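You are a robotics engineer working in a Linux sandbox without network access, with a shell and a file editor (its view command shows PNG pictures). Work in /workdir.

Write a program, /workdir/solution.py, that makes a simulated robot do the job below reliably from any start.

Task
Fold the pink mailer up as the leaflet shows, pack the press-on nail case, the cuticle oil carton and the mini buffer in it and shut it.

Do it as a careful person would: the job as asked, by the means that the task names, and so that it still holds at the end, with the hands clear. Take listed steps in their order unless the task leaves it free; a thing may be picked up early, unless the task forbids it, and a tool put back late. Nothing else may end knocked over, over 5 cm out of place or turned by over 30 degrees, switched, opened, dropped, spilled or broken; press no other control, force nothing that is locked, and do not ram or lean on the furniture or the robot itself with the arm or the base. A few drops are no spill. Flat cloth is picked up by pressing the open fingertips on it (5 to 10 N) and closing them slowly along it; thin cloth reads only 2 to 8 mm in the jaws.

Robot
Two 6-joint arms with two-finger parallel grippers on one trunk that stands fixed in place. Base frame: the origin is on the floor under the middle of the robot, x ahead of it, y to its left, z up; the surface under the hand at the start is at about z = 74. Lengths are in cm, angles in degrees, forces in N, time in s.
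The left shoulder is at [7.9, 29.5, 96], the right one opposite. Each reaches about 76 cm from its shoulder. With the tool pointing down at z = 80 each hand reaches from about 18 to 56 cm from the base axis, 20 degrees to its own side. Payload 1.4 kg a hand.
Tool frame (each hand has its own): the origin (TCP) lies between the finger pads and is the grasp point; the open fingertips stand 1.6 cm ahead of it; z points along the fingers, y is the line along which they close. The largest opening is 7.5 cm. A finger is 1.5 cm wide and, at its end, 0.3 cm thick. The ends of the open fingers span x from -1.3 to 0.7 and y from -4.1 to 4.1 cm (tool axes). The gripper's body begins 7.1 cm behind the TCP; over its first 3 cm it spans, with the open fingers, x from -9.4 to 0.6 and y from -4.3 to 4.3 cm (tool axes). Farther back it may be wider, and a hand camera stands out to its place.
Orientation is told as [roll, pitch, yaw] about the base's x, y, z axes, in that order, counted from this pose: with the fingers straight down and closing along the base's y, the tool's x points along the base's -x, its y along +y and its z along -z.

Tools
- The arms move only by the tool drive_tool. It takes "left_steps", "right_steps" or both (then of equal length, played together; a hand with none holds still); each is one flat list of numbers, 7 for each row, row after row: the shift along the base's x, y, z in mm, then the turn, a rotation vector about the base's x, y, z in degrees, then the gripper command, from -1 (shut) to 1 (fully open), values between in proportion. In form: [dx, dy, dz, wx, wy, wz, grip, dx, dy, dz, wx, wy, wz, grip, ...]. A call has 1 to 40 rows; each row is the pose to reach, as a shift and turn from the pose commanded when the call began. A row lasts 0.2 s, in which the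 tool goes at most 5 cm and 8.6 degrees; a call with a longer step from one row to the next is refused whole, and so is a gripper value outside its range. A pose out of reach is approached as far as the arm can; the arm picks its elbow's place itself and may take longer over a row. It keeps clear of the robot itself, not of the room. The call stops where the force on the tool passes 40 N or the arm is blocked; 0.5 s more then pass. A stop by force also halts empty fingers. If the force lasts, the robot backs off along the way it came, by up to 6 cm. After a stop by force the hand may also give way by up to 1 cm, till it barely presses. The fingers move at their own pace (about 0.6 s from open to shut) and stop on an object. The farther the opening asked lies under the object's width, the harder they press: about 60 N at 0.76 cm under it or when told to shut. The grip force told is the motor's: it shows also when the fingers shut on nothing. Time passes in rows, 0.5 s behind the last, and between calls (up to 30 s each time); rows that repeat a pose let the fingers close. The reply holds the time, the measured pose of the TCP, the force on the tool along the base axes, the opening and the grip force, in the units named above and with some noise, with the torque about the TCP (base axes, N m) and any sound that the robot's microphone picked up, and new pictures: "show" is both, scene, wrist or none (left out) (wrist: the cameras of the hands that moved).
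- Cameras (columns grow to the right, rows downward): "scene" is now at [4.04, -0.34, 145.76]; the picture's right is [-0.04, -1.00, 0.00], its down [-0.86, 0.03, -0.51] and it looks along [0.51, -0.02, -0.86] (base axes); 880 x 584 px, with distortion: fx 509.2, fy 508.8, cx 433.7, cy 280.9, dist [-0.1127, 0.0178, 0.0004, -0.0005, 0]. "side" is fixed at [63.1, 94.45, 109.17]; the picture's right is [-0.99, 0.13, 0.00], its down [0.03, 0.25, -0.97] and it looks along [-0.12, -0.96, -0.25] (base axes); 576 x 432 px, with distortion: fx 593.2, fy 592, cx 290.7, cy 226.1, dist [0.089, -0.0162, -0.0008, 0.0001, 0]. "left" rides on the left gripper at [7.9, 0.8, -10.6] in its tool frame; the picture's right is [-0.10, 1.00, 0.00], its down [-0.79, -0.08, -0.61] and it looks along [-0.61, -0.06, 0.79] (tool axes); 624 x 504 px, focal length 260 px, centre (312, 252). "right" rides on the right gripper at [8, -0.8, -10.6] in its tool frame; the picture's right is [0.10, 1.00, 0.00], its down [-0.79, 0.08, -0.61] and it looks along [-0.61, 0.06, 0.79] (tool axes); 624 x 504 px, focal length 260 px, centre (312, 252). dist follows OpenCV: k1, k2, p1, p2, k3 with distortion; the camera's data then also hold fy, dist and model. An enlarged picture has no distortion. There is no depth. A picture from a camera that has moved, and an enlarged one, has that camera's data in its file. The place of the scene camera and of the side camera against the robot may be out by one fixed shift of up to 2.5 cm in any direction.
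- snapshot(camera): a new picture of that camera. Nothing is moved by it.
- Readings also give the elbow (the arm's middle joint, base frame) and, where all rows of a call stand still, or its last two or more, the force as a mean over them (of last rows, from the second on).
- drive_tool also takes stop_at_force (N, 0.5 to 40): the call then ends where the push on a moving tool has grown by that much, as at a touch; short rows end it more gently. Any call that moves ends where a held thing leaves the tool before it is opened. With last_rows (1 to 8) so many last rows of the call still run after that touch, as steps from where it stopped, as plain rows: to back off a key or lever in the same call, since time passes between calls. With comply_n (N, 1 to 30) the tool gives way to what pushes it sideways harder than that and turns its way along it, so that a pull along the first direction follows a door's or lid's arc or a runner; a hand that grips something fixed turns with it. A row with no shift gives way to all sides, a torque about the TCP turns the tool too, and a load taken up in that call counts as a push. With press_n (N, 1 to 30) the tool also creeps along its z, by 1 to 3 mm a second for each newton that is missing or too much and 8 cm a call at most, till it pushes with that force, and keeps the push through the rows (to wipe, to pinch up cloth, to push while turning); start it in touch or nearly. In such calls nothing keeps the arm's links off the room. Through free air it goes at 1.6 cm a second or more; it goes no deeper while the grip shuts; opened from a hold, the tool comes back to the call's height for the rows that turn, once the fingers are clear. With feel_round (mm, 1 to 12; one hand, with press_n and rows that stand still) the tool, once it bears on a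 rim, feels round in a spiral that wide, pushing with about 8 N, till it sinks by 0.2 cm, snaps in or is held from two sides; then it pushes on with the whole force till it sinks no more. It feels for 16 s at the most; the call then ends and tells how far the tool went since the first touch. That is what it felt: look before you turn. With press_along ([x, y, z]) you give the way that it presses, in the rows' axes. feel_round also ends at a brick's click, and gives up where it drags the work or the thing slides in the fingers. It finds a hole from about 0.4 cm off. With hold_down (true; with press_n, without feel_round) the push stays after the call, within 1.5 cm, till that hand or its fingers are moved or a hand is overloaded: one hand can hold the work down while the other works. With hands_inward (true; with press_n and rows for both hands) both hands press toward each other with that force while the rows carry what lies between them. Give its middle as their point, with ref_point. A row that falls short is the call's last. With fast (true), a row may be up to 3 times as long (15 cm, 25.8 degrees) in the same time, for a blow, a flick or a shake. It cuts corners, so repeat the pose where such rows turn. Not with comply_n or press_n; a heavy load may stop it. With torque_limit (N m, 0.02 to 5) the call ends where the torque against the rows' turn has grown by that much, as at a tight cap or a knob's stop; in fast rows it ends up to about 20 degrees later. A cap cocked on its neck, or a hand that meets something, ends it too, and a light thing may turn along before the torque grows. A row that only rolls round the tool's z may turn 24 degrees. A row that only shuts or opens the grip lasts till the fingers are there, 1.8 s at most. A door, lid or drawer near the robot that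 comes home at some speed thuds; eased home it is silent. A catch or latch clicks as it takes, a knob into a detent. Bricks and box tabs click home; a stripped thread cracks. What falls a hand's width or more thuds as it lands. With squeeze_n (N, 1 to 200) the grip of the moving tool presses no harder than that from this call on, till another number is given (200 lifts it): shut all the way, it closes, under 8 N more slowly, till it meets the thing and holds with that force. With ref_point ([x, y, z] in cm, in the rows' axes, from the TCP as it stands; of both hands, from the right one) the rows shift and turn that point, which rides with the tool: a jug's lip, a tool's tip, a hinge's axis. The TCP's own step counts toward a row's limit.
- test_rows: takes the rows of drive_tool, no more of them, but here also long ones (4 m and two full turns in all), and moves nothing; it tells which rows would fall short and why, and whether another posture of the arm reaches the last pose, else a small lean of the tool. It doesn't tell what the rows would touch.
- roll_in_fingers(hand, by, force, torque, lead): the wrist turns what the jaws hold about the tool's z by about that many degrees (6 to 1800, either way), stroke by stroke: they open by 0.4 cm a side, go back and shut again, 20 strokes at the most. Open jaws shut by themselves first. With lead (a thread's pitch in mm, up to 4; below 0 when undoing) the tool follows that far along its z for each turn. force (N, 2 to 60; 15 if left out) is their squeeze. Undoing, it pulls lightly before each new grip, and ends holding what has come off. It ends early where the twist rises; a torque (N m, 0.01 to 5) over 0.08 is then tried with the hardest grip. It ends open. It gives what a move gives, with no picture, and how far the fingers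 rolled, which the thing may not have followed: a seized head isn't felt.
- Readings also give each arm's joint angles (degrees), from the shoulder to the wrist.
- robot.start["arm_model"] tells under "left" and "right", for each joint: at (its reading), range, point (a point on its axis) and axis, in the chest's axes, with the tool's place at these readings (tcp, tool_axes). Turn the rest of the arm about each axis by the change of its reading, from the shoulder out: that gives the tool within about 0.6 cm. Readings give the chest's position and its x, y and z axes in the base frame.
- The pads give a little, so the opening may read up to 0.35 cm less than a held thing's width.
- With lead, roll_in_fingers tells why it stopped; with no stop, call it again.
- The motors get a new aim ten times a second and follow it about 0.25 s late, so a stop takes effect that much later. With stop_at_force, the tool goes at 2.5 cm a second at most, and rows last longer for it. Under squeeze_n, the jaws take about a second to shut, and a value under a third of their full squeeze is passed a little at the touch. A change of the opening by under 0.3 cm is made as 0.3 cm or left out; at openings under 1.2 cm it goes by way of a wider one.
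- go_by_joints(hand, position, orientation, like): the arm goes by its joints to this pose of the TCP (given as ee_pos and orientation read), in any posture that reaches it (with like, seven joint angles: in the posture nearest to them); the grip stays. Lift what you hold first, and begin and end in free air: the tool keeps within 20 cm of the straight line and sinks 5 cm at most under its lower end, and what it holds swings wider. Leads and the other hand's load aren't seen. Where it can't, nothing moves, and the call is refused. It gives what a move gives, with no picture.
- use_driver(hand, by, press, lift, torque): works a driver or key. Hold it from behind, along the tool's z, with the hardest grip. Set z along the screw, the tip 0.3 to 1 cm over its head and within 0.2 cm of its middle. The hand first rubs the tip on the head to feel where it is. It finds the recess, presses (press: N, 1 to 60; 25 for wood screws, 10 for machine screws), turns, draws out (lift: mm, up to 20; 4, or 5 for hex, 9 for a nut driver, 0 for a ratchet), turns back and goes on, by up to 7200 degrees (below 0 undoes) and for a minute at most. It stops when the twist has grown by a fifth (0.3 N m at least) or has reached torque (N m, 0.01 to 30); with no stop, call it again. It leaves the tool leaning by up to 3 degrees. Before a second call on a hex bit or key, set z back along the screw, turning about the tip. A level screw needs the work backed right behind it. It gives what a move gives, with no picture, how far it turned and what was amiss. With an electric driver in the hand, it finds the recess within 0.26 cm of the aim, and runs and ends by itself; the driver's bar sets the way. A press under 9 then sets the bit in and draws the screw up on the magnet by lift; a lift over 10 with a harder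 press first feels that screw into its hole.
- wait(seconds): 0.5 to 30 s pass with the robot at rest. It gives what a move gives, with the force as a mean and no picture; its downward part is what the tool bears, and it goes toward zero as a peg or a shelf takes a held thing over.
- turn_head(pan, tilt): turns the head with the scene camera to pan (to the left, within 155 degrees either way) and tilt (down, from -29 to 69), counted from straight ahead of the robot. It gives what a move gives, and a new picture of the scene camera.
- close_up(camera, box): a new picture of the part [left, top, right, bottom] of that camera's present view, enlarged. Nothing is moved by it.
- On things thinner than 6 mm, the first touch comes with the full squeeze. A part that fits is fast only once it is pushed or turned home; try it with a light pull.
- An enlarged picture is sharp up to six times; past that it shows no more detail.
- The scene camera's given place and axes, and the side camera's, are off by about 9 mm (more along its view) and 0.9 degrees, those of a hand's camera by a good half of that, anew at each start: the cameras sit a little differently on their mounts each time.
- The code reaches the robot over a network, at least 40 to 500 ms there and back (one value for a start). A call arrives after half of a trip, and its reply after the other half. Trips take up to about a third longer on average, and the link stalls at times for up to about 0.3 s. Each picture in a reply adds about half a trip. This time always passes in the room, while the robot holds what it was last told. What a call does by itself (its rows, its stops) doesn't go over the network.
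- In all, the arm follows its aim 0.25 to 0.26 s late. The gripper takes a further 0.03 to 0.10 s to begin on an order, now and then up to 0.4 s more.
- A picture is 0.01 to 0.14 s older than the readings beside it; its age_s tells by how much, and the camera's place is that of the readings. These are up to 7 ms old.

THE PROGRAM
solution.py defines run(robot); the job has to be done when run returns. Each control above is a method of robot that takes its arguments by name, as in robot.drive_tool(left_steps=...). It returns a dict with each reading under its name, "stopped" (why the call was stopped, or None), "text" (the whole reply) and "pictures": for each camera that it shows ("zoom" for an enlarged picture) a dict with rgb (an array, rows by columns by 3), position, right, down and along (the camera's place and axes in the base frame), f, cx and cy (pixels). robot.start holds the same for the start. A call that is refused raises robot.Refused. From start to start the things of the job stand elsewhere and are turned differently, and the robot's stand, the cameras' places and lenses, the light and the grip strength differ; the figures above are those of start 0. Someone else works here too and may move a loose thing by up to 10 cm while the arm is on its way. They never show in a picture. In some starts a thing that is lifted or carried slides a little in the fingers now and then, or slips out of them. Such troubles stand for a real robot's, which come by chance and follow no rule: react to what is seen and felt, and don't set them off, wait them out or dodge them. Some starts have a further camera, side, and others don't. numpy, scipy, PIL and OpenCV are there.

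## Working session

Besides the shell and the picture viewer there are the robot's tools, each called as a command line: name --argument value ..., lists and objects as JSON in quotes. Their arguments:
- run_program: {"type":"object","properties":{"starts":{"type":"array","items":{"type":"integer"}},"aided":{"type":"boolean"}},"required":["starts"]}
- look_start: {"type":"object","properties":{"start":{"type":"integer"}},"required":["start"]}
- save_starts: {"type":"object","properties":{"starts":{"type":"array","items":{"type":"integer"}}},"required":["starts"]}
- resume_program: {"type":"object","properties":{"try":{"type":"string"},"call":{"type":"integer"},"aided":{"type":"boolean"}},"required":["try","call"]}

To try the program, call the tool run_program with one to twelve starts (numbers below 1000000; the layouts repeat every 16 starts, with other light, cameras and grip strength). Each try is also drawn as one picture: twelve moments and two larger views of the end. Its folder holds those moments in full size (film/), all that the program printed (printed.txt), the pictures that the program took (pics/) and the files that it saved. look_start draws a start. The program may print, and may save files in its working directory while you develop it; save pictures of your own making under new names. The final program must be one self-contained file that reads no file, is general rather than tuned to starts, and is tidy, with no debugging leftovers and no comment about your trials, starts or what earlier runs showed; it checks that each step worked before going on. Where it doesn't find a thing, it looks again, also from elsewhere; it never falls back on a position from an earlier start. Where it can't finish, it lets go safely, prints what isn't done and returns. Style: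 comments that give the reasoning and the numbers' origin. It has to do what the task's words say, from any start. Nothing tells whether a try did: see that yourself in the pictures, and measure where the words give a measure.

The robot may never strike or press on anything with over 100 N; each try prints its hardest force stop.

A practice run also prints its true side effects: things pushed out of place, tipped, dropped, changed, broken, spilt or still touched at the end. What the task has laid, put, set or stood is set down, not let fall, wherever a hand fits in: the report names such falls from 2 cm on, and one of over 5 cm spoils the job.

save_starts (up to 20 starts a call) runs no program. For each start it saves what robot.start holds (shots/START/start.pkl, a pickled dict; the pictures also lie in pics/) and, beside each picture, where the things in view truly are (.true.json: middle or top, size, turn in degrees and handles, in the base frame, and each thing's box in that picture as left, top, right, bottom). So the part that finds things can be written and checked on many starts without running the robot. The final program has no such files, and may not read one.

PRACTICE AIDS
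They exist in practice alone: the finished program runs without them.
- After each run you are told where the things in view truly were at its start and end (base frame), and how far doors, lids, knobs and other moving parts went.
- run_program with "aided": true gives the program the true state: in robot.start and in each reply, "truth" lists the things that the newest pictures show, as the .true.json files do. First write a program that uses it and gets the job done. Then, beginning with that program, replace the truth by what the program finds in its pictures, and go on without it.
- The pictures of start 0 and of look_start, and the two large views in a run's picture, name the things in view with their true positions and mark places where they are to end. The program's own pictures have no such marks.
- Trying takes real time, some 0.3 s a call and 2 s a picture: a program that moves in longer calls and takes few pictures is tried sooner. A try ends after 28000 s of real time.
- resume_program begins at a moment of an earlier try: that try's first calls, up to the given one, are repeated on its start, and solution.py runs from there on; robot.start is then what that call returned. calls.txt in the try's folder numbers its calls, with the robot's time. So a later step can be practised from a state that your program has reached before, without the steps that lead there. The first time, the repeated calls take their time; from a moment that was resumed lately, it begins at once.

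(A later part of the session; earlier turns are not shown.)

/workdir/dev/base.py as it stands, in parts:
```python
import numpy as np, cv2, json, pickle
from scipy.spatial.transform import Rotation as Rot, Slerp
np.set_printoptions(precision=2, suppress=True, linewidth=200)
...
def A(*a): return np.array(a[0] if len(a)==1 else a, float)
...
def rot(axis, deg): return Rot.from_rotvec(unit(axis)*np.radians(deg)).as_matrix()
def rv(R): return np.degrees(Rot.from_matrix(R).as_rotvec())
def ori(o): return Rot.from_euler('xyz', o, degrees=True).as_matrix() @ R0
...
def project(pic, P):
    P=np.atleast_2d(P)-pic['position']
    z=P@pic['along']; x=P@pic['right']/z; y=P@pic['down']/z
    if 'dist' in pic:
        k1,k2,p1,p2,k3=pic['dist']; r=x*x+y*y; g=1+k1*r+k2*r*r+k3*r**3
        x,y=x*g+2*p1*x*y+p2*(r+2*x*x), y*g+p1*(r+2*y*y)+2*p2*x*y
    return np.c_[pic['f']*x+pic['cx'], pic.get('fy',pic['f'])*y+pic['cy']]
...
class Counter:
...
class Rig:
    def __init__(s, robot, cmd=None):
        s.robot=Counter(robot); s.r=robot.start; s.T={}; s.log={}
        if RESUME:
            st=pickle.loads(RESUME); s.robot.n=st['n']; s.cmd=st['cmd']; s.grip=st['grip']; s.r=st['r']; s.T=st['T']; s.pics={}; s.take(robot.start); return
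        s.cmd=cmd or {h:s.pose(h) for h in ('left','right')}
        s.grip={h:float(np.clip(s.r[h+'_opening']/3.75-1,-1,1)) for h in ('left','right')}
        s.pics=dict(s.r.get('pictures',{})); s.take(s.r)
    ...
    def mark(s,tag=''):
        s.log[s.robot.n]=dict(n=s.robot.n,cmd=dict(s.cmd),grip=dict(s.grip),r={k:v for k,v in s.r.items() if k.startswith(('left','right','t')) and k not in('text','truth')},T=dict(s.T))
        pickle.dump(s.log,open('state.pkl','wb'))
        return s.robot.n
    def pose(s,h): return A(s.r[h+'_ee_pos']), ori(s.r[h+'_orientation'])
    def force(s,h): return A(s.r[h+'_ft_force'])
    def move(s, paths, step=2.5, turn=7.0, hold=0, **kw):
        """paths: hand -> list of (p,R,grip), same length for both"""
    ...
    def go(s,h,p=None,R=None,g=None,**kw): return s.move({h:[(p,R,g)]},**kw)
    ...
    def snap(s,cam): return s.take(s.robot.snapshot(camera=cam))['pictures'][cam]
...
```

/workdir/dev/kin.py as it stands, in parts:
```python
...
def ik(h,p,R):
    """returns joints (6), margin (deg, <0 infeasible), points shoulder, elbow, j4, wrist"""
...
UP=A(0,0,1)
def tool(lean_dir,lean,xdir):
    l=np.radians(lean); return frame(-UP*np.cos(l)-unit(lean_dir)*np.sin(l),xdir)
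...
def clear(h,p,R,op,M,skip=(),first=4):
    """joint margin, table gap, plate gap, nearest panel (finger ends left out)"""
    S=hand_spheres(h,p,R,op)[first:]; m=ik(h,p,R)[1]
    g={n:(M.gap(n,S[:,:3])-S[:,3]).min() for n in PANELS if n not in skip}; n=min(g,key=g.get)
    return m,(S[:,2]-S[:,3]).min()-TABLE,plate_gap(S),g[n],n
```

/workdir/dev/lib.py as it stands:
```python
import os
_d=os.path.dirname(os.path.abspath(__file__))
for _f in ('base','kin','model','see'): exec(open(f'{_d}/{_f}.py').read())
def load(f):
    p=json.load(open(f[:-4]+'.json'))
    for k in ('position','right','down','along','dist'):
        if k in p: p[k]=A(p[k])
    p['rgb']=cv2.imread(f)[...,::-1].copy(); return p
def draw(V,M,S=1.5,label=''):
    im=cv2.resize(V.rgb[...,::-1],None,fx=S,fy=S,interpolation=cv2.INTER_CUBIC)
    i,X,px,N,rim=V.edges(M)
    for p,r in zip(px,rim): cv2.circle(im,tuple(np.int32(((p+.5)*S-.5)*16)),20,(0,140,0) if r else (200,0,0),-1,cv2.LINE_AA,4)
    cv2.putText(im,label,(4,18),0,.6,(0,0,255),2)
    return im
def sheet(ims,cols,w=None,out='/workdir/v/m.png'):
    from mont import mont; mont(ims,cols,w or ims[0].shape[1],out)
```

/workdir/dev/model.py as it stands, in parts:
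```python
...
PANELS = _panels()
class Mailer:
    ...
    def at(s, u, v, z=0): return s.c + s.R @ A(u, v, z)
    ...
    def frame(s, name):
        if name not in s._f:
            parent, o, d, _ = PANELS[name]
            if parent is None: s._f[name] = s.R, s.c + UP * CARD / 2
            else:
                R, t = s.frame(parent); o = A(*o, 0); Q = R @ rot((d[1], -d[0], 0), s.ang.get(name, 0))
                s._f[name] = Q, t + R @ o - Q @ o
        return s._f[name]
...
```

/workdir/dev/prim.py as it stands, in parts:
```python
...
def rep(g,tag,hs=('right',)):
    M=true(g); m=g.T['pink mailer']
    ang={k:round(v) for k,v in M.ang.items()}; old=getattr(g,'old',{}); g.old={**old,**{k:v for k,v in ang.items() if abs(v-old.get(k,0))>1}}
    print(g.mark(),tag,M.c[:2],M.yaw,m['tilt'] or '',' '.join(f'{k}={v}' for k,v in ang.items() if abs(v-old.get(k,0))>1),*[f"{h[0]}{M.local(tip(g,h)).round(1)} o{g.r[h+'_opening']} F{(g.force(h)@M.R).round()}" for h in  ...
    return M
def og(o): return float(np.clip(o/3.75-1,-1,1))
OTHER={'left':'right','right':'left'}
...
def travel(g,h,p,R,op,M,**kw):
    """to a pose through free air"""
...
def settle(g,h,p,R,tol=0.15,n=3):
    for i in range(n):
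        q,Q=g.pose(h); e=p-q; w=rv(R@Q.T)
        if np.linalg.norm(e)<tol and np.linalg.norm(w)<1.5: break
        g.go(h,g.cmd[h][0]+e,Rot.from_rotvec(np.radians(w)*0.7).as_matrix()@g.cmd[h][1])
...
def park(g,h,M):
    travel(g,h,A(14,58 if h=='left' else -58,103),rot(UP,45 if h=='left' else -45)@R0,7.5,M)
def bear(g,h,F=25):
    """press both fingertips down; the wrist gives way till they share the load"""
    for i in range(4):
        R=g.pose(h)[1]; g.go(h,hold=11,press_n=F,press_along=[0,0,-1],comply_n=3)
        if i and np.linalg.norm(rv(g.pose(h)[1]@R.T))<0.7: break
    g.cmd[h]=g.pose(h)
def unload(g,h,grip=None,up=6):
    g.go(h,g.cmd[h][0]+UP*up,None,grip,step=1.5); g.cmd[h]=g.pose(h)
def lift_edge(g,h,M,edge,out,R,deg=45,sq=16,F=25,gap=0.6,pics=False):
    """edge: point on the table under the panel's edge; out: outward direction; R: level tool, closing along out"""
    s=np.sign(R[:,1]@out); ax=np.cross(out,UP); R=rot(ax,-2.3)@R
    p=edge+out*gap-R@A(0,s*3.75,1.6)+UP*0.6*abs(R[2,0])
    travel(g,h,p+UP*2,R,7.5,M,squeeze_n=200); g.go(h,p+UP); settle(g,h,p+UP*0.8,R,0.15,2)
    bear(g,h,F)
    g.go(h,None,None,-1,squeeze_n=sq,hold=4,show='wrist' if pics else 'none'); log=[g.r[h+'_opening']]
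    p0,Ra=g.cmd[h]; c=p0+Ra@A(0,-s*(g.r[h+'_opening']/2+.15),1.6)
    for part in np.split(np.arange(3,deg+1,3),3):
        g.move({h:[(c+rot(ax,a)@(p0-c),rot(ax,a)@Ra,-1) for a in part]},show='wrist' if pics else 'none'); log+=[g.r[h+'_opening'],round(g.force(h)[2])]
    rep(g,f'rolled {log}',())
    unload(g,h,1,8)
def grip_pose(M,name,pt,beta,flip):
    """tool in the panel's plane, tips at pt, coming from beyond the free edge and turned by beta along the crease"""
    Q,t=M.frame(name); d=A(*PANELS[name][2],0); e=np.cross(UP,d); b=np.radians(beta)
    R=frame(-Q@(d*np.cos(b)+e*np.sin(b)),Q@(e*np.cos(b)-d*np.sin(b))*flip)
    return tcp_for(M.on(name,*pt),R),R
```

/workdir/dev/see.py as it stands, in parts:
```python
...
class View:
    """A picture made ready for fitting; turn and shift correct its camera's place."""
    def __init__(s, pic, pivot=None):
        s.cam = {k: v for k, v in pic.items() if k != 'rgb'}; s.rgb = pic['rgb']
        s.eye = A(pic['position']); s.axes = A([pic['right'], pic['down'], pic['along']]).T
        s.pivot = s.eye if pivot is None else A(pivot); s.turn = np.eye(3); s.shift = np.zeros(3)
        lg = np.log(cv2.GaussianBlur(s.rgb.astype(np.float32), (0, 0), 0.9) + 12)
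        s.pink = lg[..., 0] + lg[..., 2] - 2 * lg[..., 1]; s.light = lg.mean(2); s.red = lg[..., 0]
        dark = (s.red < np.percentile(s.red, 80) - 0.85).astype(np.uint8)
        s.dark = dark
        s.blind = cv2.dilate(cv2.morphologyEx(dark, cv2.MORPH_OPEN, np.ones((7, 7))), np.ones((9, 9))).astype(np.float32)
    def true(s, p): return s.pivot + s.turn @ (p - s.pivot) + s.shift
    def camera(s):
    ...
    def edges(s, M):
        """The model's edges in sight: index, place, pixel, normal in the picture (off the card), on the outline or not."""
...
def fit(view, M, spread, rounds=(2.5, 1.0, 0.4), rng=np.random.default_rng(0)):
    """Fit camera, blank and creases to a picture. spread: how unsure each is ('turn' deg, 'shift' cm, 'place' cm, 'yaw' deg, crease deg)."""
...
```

View /workdir/v/m.png

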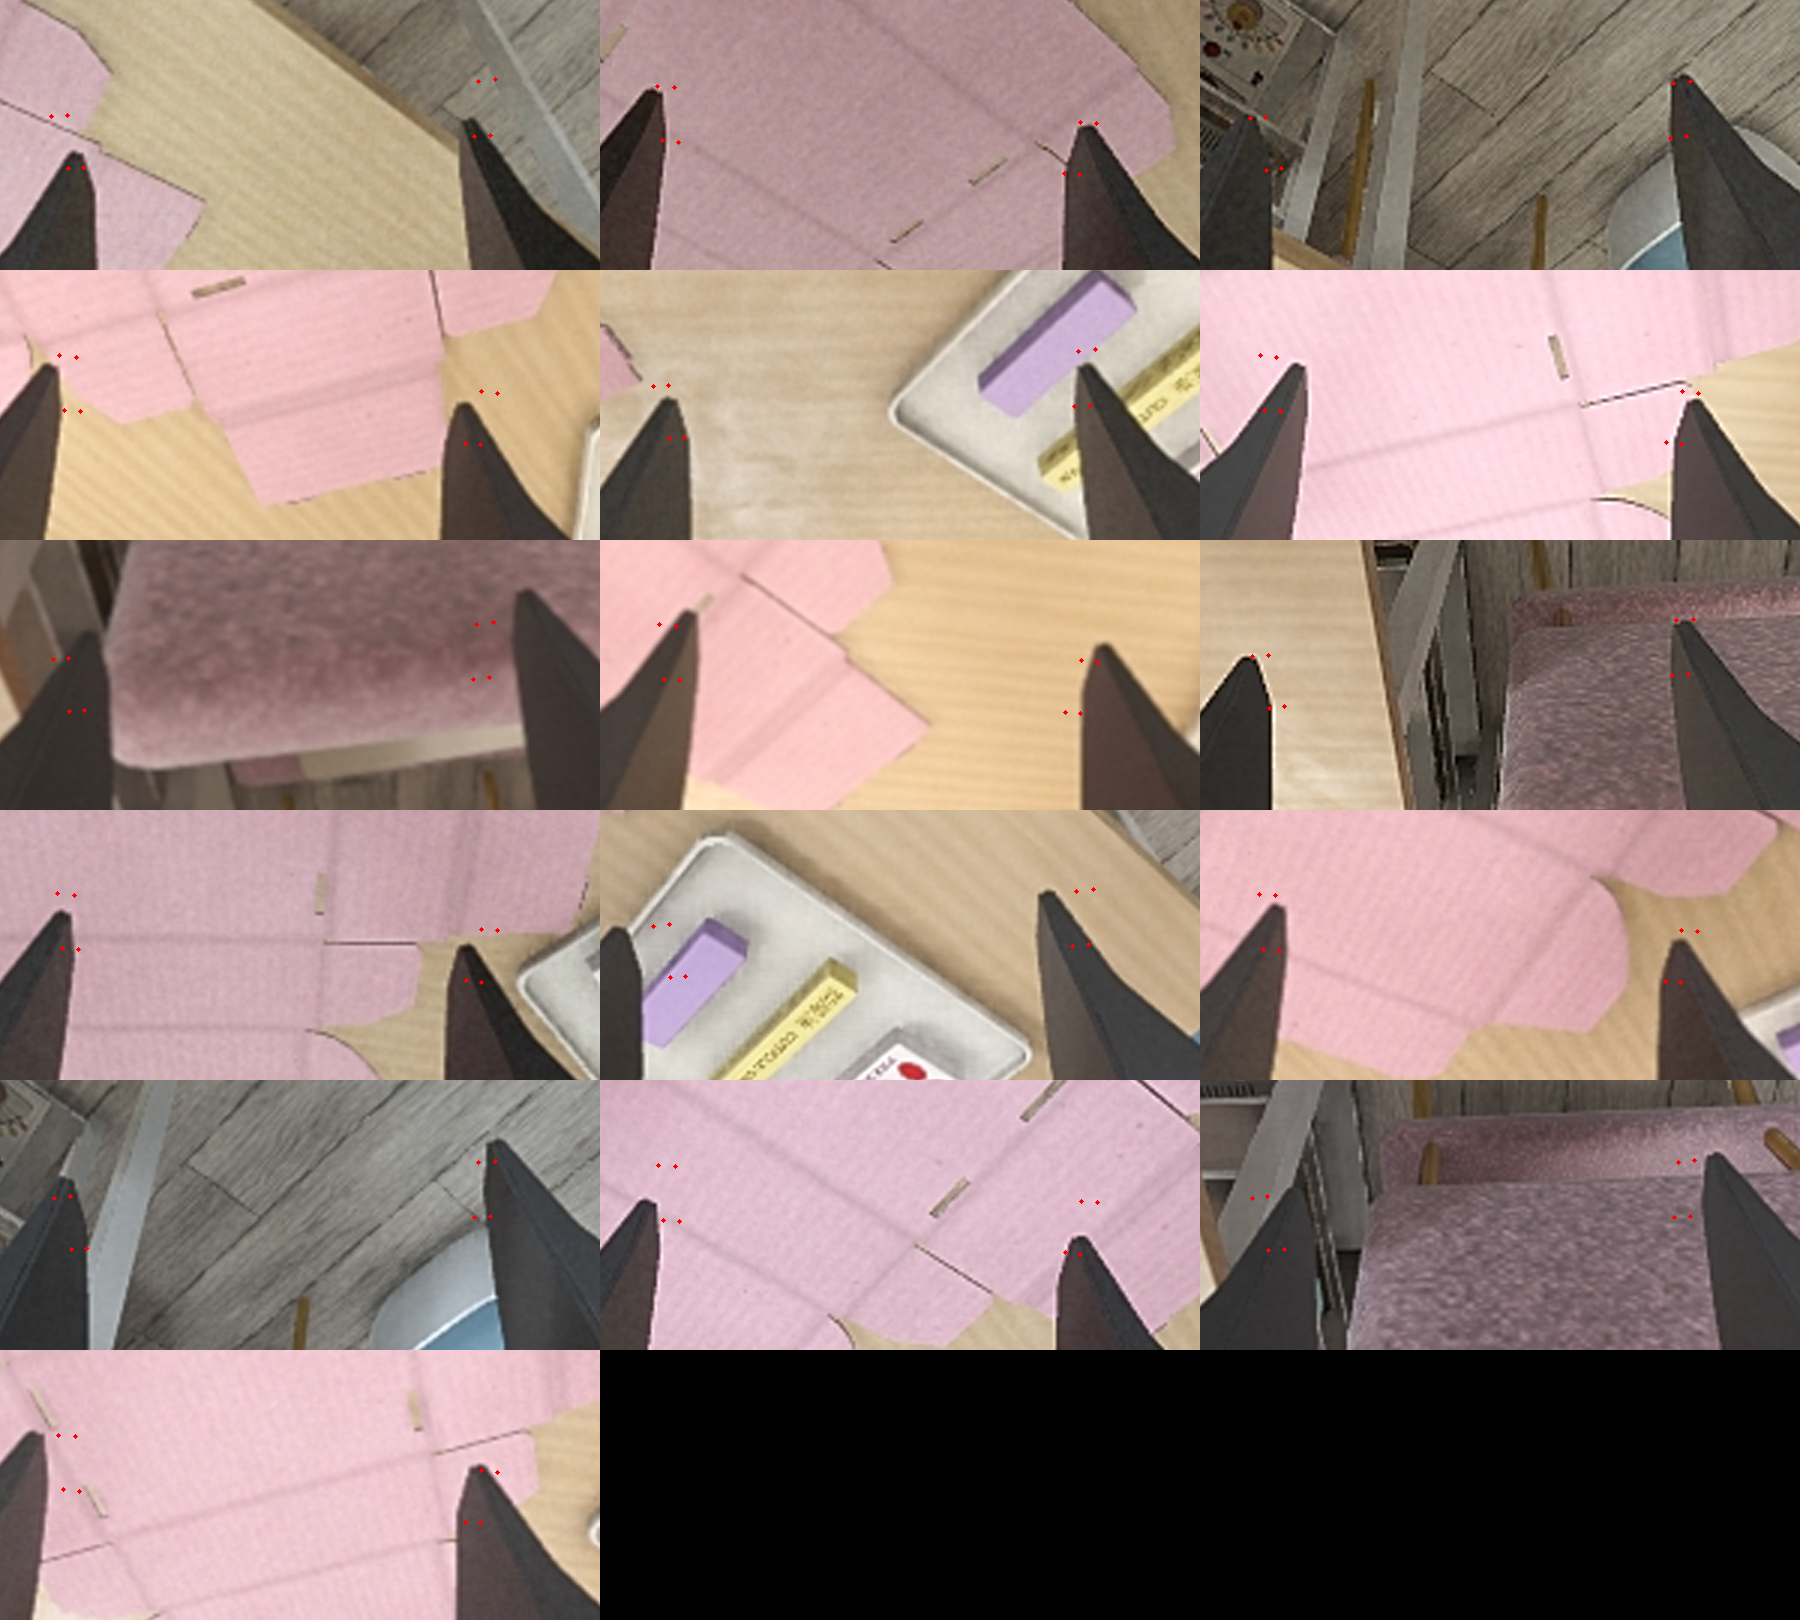

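```bash
cd /workdir/dev
python3 - <<'E'
s=open('see.py').read()
s=s.replace('''    def __init__(s, pic, pivot=None):''','''    def __init__(s, pic, pivot=None, arms=()):''')
s=s.replace('''        dark = (s.red < np.percentile(s.red, 80) - 0.85).astype(np.uint8)
        s.dark = dark
        s.blind = cv2.dilate(cv2.morphologyEx(dark, cv2.MORPH_OPEN, np.ones((7, 7))), np.ones((9, 9))).astype(np.float32)
''','''        s.blind = np.zeros(s.pink.shape, np.float32)
        for X in arms:
            X = X[(X - s.eye) @ pic['along'] > 0.35 * np.linalg.norm(X - s.eye, axis=1)]
            if len(X) > 2: cv2.fillConvexPoly(s.blind, cv2.convexHull(np.int32(np.clip(project(pic, X), -5000, 5000))), 1)
        s.blind = cv2.dilate(s.blind, np.ones((11, 11)))
''')
s+='''
def hand_hulls(p, R, op, pad=0.0):
    """Fingers, body and wrist of a hand as point sets whose convex hulls cover them."""
    plate = [(0.6, 1.6, .3), (-0.6, 1.6, .3), (0.6, -1.2, .9), (-5.8, -3.7, 1.6), (-9.5, -5.2, 2.4), (-9.5, -6.2, 2.6), (0.6, -6.2, 2.6)]
    parts = [[(x, s * (op / 2 + t), z) for x, z, w in plate for t in (0, w)] for s in (-1, 1)]
    parts += [list(product((-9.8, 0.6), (-5, 5), (-5.8, -9))), list(product((-7.6, -1.2), (-3.2, 3.2), (-9, -20)))]
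    return [p + (A(P)[:, None] + pad * np.r_[np.eye(3), -np.eye(3)]).reshape(-1, 3) @ R.T for P in parts]
def arm_hulls(h, p, R, op, pad=1.0):
    S, E, J, W = ik(h, p, R)[2]; ball = A(list(product((-1, 0, 1), repeat=3)))[np.arange(27) != 13]; ball /= np.linalg.norm(ball, axis=1)[:, None]
    cam = p + R @ A(8.5, 0, -12)
    links = [(S, E, 5.5), (E, J, 6.0), (J, W, 7.0), (cam, cam, 2.3), (cam, p + R @ A(-2, 0, -12.4), .8)]
    return hand_hulls(p, R, op, pad) + [np.r_[a + ball * (r + pad), b + ball * (r + pad)] for a, b, r in links]
def mount_error(pic, p, R, op):
    """Shift of a hand's camera (tool axes) that puts the fingertips where the picture shows them; None if they are not clear."""
    tips = p + A([(0.6, s * (op / 2 + .15), 1.6) for s in (-1, 1)]) @ R.T; found = []
    red = cv2.GaussianBlur(pic['rgb'][..., 0].astype(np.float32), (0, 0), 0.7)
    for x, y in np.int32(project(pic, tips)):
        win = red[y - 30:y + 45, x - 30:x + 30]; ground, finger = np.median(win[:8]), np.percentile(win, 5)
        if ground < 1.7 * finger + 10: return None
        n, lab = cv2.connectedComponents(cv2.morphologyEx((win < .55 * finger + .45 * ground).astype(np.uint8), cv2.MORPH_OPEN, np.ones((3, 3))))
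        ys, xs = np.nonzero(lab == 1 + np.argmax(np.bincount(lab[-1], minlength=n + 1)[1:]))
        if len(ys) < 100 or ys.min() < 3 or (ys <= ys.min() + 3).sum() > 45: return None
        found.append((x - 30 + xs[ys <= ys.min() + 2].mean(), y - 30 + ys.min() - .5))
    r = least_squares(lambda d: (project({**pic, 'position': pic['position'] + R @ d}, tips) - found).ravel(), np.zeros(3), diff_step=None)
    return r.x if np.abs(r.fun).max() < 2.5 and np.linalg.norm(r.x) < 2 else None
'''
open('see.py','w').write(s)
b=open('base.py').read()
b=b.replace("from scipy.spatial.transform","from itertools import product\nfrom scipy.optimize import least_squares\nfrom scipy.spatial.transform")
b=b.replace("s.robot=Counter(robot); s.r=robot.start; s.T={}; s.log={}","s.robot=Counter(robot); s.r=robot.start; s.T={}; s.log={}; s.fix={h:(np.zeros(3),np.eye(3)) for h in ('left','right')}; s.mounts={'left':[],'right':[]}")
b=b.replace("s.T=st['T'];","s.T=st['T']; s.fix=st.get('fix',s.fix); s.mounts=st.get('mounts',s.mounts);")
b=b.replace("T=dict(s.T))","T=dict(s.T),fix=dict(s.fix),mounts={h:list(v) for h,v in s.mounts.items()})")
b=b.replace("    def pose(s,h): return A(s.r[h+'_ee_pos']), ori(s.r[h+'_orientation'])","""    def raw(s,h): return A(s.r[h+'_ee_pos']), ori(s.r[h+'_orientation'])
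    def pose(s,h):
        p,R=s.raw(h); return p+s.fix[h][0], s.fix[h][1]@R
    def correct(s,h,shift,turn):
        s.fix[h]=(s.fix[h][0]+shift,turn@s.fix[h][1]); s.cmd[h]=(s.cmd[h][0]+shift,turn@s.cmd[h][1])""")
open('base.py','w').write(b)
s=open('prim.py').read()
a=s.index('def lift_edge'); b=s.index('def grip_pose')
s=s[:a]+'''def draw(V,M,name):
    im=V.rgb[...,::-1].copy(); im[V.blind>0]//=2
    i,X,px,N,rim=V.edges(M)
    for p,r in zip(px,rim): cv2.circle(im,tuple(np.int32(p*16)),16,(0,140,0) if r else (200,0,0),-1,cv2.LINE_AA,4)
    cv2.imwrite(name+'.jpg',im)
def hand_view(g,h):
    pic=g.snap(h); p,R=g.raw(h); op=g.r[h+'_opening']
    if op>6 and len(g.mounts[h])<7:
        d=mount_error(pic,p,R,op)
        if d is not None: g.mounts[h].append(d)
    d=np.median(g.mounts[h],0) if g.mounts[h] else np.zeros(3); q,Q=g.pose(h); T=Q@R.T
    pic={**pic,'position':q+T@(pic['position']+R@d-p),**{k:T@pic[k] for k in ('right','down','along')}}
    o=OTHER[h]
    return View(pic,q,hand_hulls(q,Q,op)+arm_hulls(o,*g.pose(o),g.r[o+'_opening']))
def look(g,h,M,**spread):
    V=hand_view(g,h); M2,q,sd=fit(V,M,{'turn':2.5,'shift':.6,**spread}); draw(V,M2,f'fit{g.robot.n:03d}')
    g.correct(h,V.shift,V.turn)
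    print(f'  look {h[0]} q={q:.2f} fix',M.R.T@g.fix[h][0],(M.R.T@rv(g.fix[h][1])).round(1),{k:round(M2.ang[k]) for k in spread if k in PANELS} or '')
    return M2
def lift_edge(g,h,M,edge,out,R,deg=45,sq=14,F=28,gap=0.5,pics=False):
    """edge: point on the table under the panel's edge; out: outward direction; R: level tool, closing along out"""
    s=np.sign(R[:,1]@out); ax=np.cross(out,UP); R=rot(ax,-2.3)@R
    p=edge+out*gap-R@A(0,s*3.75,1.6)+UP*0.6*abs(R[2,0])
    travel(g,h,p+UP*5,R,7.5,M,squeeze_n=200); look(g,h,M)
    g.go(h,p+UP*1.3,R); settle(g,h,p+UP*0.8,R,0.15,2); look(g,h,M); settle(g,h,p+UP*0.6,R,0.15,1)
    bear(g,h,F); look(g,h,M); p,R=g.pose(h); got=(p+R@A(0,s*3.75,1.6)-edge)@out
    print('  gap',got.round(2),'z',[(p+R@A(0,k*3.9,1.6))[2].round(2) for k in (s,-s)])
    g.go(h,None,None,og(7.5-max(got,0)-0.5),squeeze_n=sq,hold=3,show='wrist' if pics else 'none'); log=[g.r[h+'_opening']]
    p0,Ra=g.cmd[h]; c=p0+Ra@A(0,-s*(g.r[h+'_opening']/2+.15),1.6)
    for part in np.split(np.arange(3,deg+1,3),3):
        g.move({h:[(c+rot(ax,a)@(p0-c),rot(ax,a)@Ra,og(log[0]-0.8)) for a in part]},show='wrist' if pics else 'none'); log+=[g.r[h+'_opening'],round(g.force(h)[2])]
    rep(g,f'rolled {log}',())
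    unload(g,h,1,8)
'''+s[b:]
open('prim.py','w').write(s)
E
cat > t.py <<'E'
from lib import *
for s in range(16):
  st=pickle.load(open(f'../shots/{s}/start.pkl','rb'))
  print(s,[mount_error(st['pictures'][h],A(st[h+'_ee_pos']),ori(st[h+'_orientation']),st[h+'_opening']) for h in ('left','right')])
E
python3 t.py
cat > e2.py <<'E'
def run(robot):
    g=Rig(robot); g.snap('scene'); M=rep(g,'start',())
    h='right'
    lift_edge(g,h,M,M.at(14,19.2),M.u,frame(-UP,-M.v),pics=True); g.go(h,g.cmd[h][0]+UP*5,show='scene'); M=rep(g,'lifted',())
    lift_edge(g,h,M,M.at(4.5,-12.2),-M.v,frame(-UP,M.u),pics=True); g.go(h,g.cmd[h][0]+UP*5)
    park(g,h,M); g.snap('scene'); M=rep(g,'lifted',())
    h='left'
    lift_edge(g,h,M,M.at(-22.85,0),-M.u,tool(-M.v,30,-M.v),pics=True); g.go(h,g.cmd[h][0]+UP*5)
    park(g,h,M); g.snap('scene'); M=rep(g,'lifted',())
E
./mk.sh -r 030 22 base.py kin.py model.py see.py prim.py e2.py
```

```text
0 [array([ 1.18,  0.12, -0.52]), array([-0.2 ,  0.15,  0.46])]
1 [None, array([ 0.29,  0.4 , -0.02])]
2 [array([ 0.32, -0.05, -0.01]), array([ 0.51, -0.36, -0.58])]
3 [array([-0.66, -0.64,  0.15]), array([-0.17, -0.3 , -0.29])]
4 [None, array([ 0.59,  0.2 , -0.33])]
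5 [array([-0.19,  0.7 ,  0.24]), array([ 0.46, -0.03, -0.4 ])]
6 [array([-0.47, -0.14,  0.1 ]), array([0.28, 0.24, 0.72])]
7 [None, array([-0.4 ,  0.42,  0.6 ])]
8 [array([-0.88, -0.12,  1.1 ]), array([ 0.56,  0.2 , -0.26])]
9 [None, array([-1.04, -0.25,  1.38])]
10 [None, array([-1.05,  0.36,  0.9 ])]
11 [array([-0.03, -0.44,  0.62]), array([-0.03,  0.75, -0.4 ])]
12 [array([ 0.07,  0.54, -0.02]), array([-0.11,  0.61, -0.2 ])]
13 [array([-0.33, -0.11,  0.27]), array([-0.2 ,  0.27,  0.14])]
14 [array([-0.11, -0.17, -0.54]), array([ 0.28, -0.57,  0.38])]
15 [array([ 0.27, -0.77,  0.37]), array([0.13, 0.36, 0.48])]
```

resume_program --try "030_start13" --call 22 --aided true

```text
start 13: the program ran to its end; ended at 124 s after 56 calls; force stops 0; side effects: none; picture: runs/033_start13/film.png
truly, at the start (base frame, cm): pink mailer middle [34.6, -12.1, 74.1], turned -148.0 degrees; press-on nail case middle [62.6, 8.4, 75.2], turned -180.0 degrees; pink mailer inside top [34.9, -12.4, 74.3], turned -148.0 degrees; cuticle oil carton middle [62.6, 15.6, 75.2], turned -180.0 degrees; mini buffer middle [62.6, 21.2, 75.2], turned -180.0 degrees; pink mailer front wall middle [29.8, -4.5, 74.1], turned to 0.0 degrees (shut 90.0, open 0.0); pink mailer right outer wall middle [23.6, -19.0, 74.1], turned to -0.0 degrees (shut 90.0, open 0.0); pink mailer back wall middle [39.5, -19.8, 74.1], turned to -0.0 degrees (shut 90.0, open 0.0); pink mailer right front ear middle [19.6, -11.0, 74.1], turned to -0.0 degrees (shut 90.0, open 0.0); pink mailer right wall top middle [20.7, -20.9, 74.1], turned to 0.0 degrees (shut 90.0, open 0.0); pink mailer left front ear middle [40.1, 1.9, 74.1], turned to -0.0 degrees (shut 90.0, open 0.0); pink mailer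 right back ear middle [29.2, -26.1, 74.1], turned to 0.0 degrees (shut 90.0, open 0.0); pink mailer right inner wall middle [17.8, -22.7, 74.1], turned to 0.0 degrees (shut 90.0, open 0.0); pink mailer left outer wall middle [45.6, -5.2, 74.1], turned to -0.0 degrees (shut 90.0, open 0.0); pink mailer left back ear middle [49.7, -13.2, 74.1], turned to 0.0 degrees (shut 90.0, open 0.0); pink mailer lid middle [44.2, -27.3, 74.1], turned to -0.0 degrees (shut 90.0, open 0.0)
truly, at the end (base frame, cm): pink mailer middle [34.7, -13.7, 74.2], turned -143.0 degrees; press-on nail case middle [62.6, 8.4, 75.2], turned -180.0 degrees; pink mailer inside top [34.9, -14.0, 74.3], turned -143.0 degrees; cuticle oil carton middle [62.6, 15.6, 75.2], turned -180.0 degrees; mini buffer middle [62.6, 21.2, 75.2], turned -180.0 degrees; pink mailer right lid wing middle [36.6, -34.7, 74.7], turned to 12.4 degrees (shut 90.0, open 0.0); pink mailer right inner wall middle [18.7, -25.6, 74.2], turned to 0.0 degrees (shut 90.0, open 0.0); pink mailer right back ear middle [30.3, -28.1, 74.2], turned to 0.0 degrees (shut 90.0, open 0.0); pink mailer right wall top middle [21.5, -23.5, 74.2], turned to 0.0 degrees (shut 90.0, open 0.0)
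truly, parts that move: pink mailer front wall turns from 90 (shut) to 0 (open) degrees: 0 at the start, 0 to 0 on the way, 0 at the end; pink mailer right outer wall turns from 90 (shut) to 0 (open) degrees: -0 at the start, -0 to -0 on the way, 0 at the end; pink mailer back wall turns from 90 (shut) to 0 (open) degrees: -0 at the start, -0 to -0 on the way, -0 at the end; pink mailer right front ear turns from 90 (shut) to 0 (open) degrees: -0 at the start, -0 to -0 on the way, 0 at the end; pink mailer right wall top turns from 90 (shut) to 0 (open) degrees: 0 at the start, 0 to 0 on the way, 0 at the end; pink mailer left front ear turns from 90 (shut) to 0 (open) degrees: -0 at the start, -0 to -0 on the way, 0 at the end; pink mailer right back ear turns from 90 (shut) to 0 (open) degrees: 0 at the start, 0 to 0 on the way, 0 at the end; pink mailer right inner wall turns from 90 (shut) to 0 (open) degrees: 0 at the start, 0 to 0 on the way, 0 at the end
23 start [ 34.6 -12.1] -148.0  
  look r q=0.90 fix [-0.32 -0.58  0.25] [-2.3 -1.2  2.3] 
  look r q=0.90 fix [-0.39 -0.6   0.32] [-3.3 -1.1  2.4] 
  look r q=0.88 fix [-0.29 -0.53  0.69] [-3.6 -1.   2.1] 
  gap 0.31 z [np.float64(74.36), np.float64(74.65)]
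37 rolled [7.07, 6.95, 21, 6.43, 16, 6.36, 11] [ 34.5 -12.2] -148.0  wingR=12
   >> right hand out of reach, approached as far as the arm can: row 6 (row 6: joint 4 at its end (1 is at the shoulder); short by 0.8 cm and 0.0 degrees)
   >> right hand out of reach, approached as far as the arm can: row 1 (row 1: joint 4 at its end (1 is at the shoulder); short by 1.8 cm and 0.0 degrees)
39 lifted [ 34.5 -12.2] -148.0  
  look r q=0.29 fix [-0.1   0.62  0.9 ] [-0.9 -3.7  1.2] 
   >> right hand out of reach, approached as far as the arm can: row 2 (row 2: the arm would meet the robot's body; short by 0.9 cm and 1.0 degrees)
  look r q=0.20 fix [-0.05  1.4   0.37] [-1.1 -2.9  2.3] 
   >> right hand out of reach, approached as far as the arm can: row 1 (row 1: the arm would meet the robot's body; short by 0.0 cm and 0.0 degrees)
   >> right hand out of reach, approached as far as the arm can: row 1 (row 1: the arm would meet the robot's body; short by 0.0 cm and 0.0 degrees)
  look r q=0.24 fix [0.02 1.48 0.35] [-1.3 -2.5  2.4] 
  gap -0.06 z [np.float64(74.53), np.float64(74.82)]
53 rolled [7.14, 6.22, 7, 6.22, 5, 6.22, 6] [ 34.6 -12.1] -148.0  
57 lifted [ 34.6 -12. ] -148.0  
  look l q=0.01 fix [-0.14 -0.18 -0.66] [-0.2 -1.4  3.9] 
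  look l q=0.69 fix [-0.12 -0.11 -0.43] [-0.5 -1.5  4.1] 
  look l q=0.69 fix [ 0.04 -0.02  0.  ] [-0.1 -1.7  4.1] 
  gap 0.16 z [np.float64(74.08), np.float64(74.34)]
73 rolled [7.02, 6.36, 18, 6.19, 18, 6.18, 14] [ 37.  -14.7] -150.0  innerL=2
78 lifted [ 34.7 -13.7] -143.0
```

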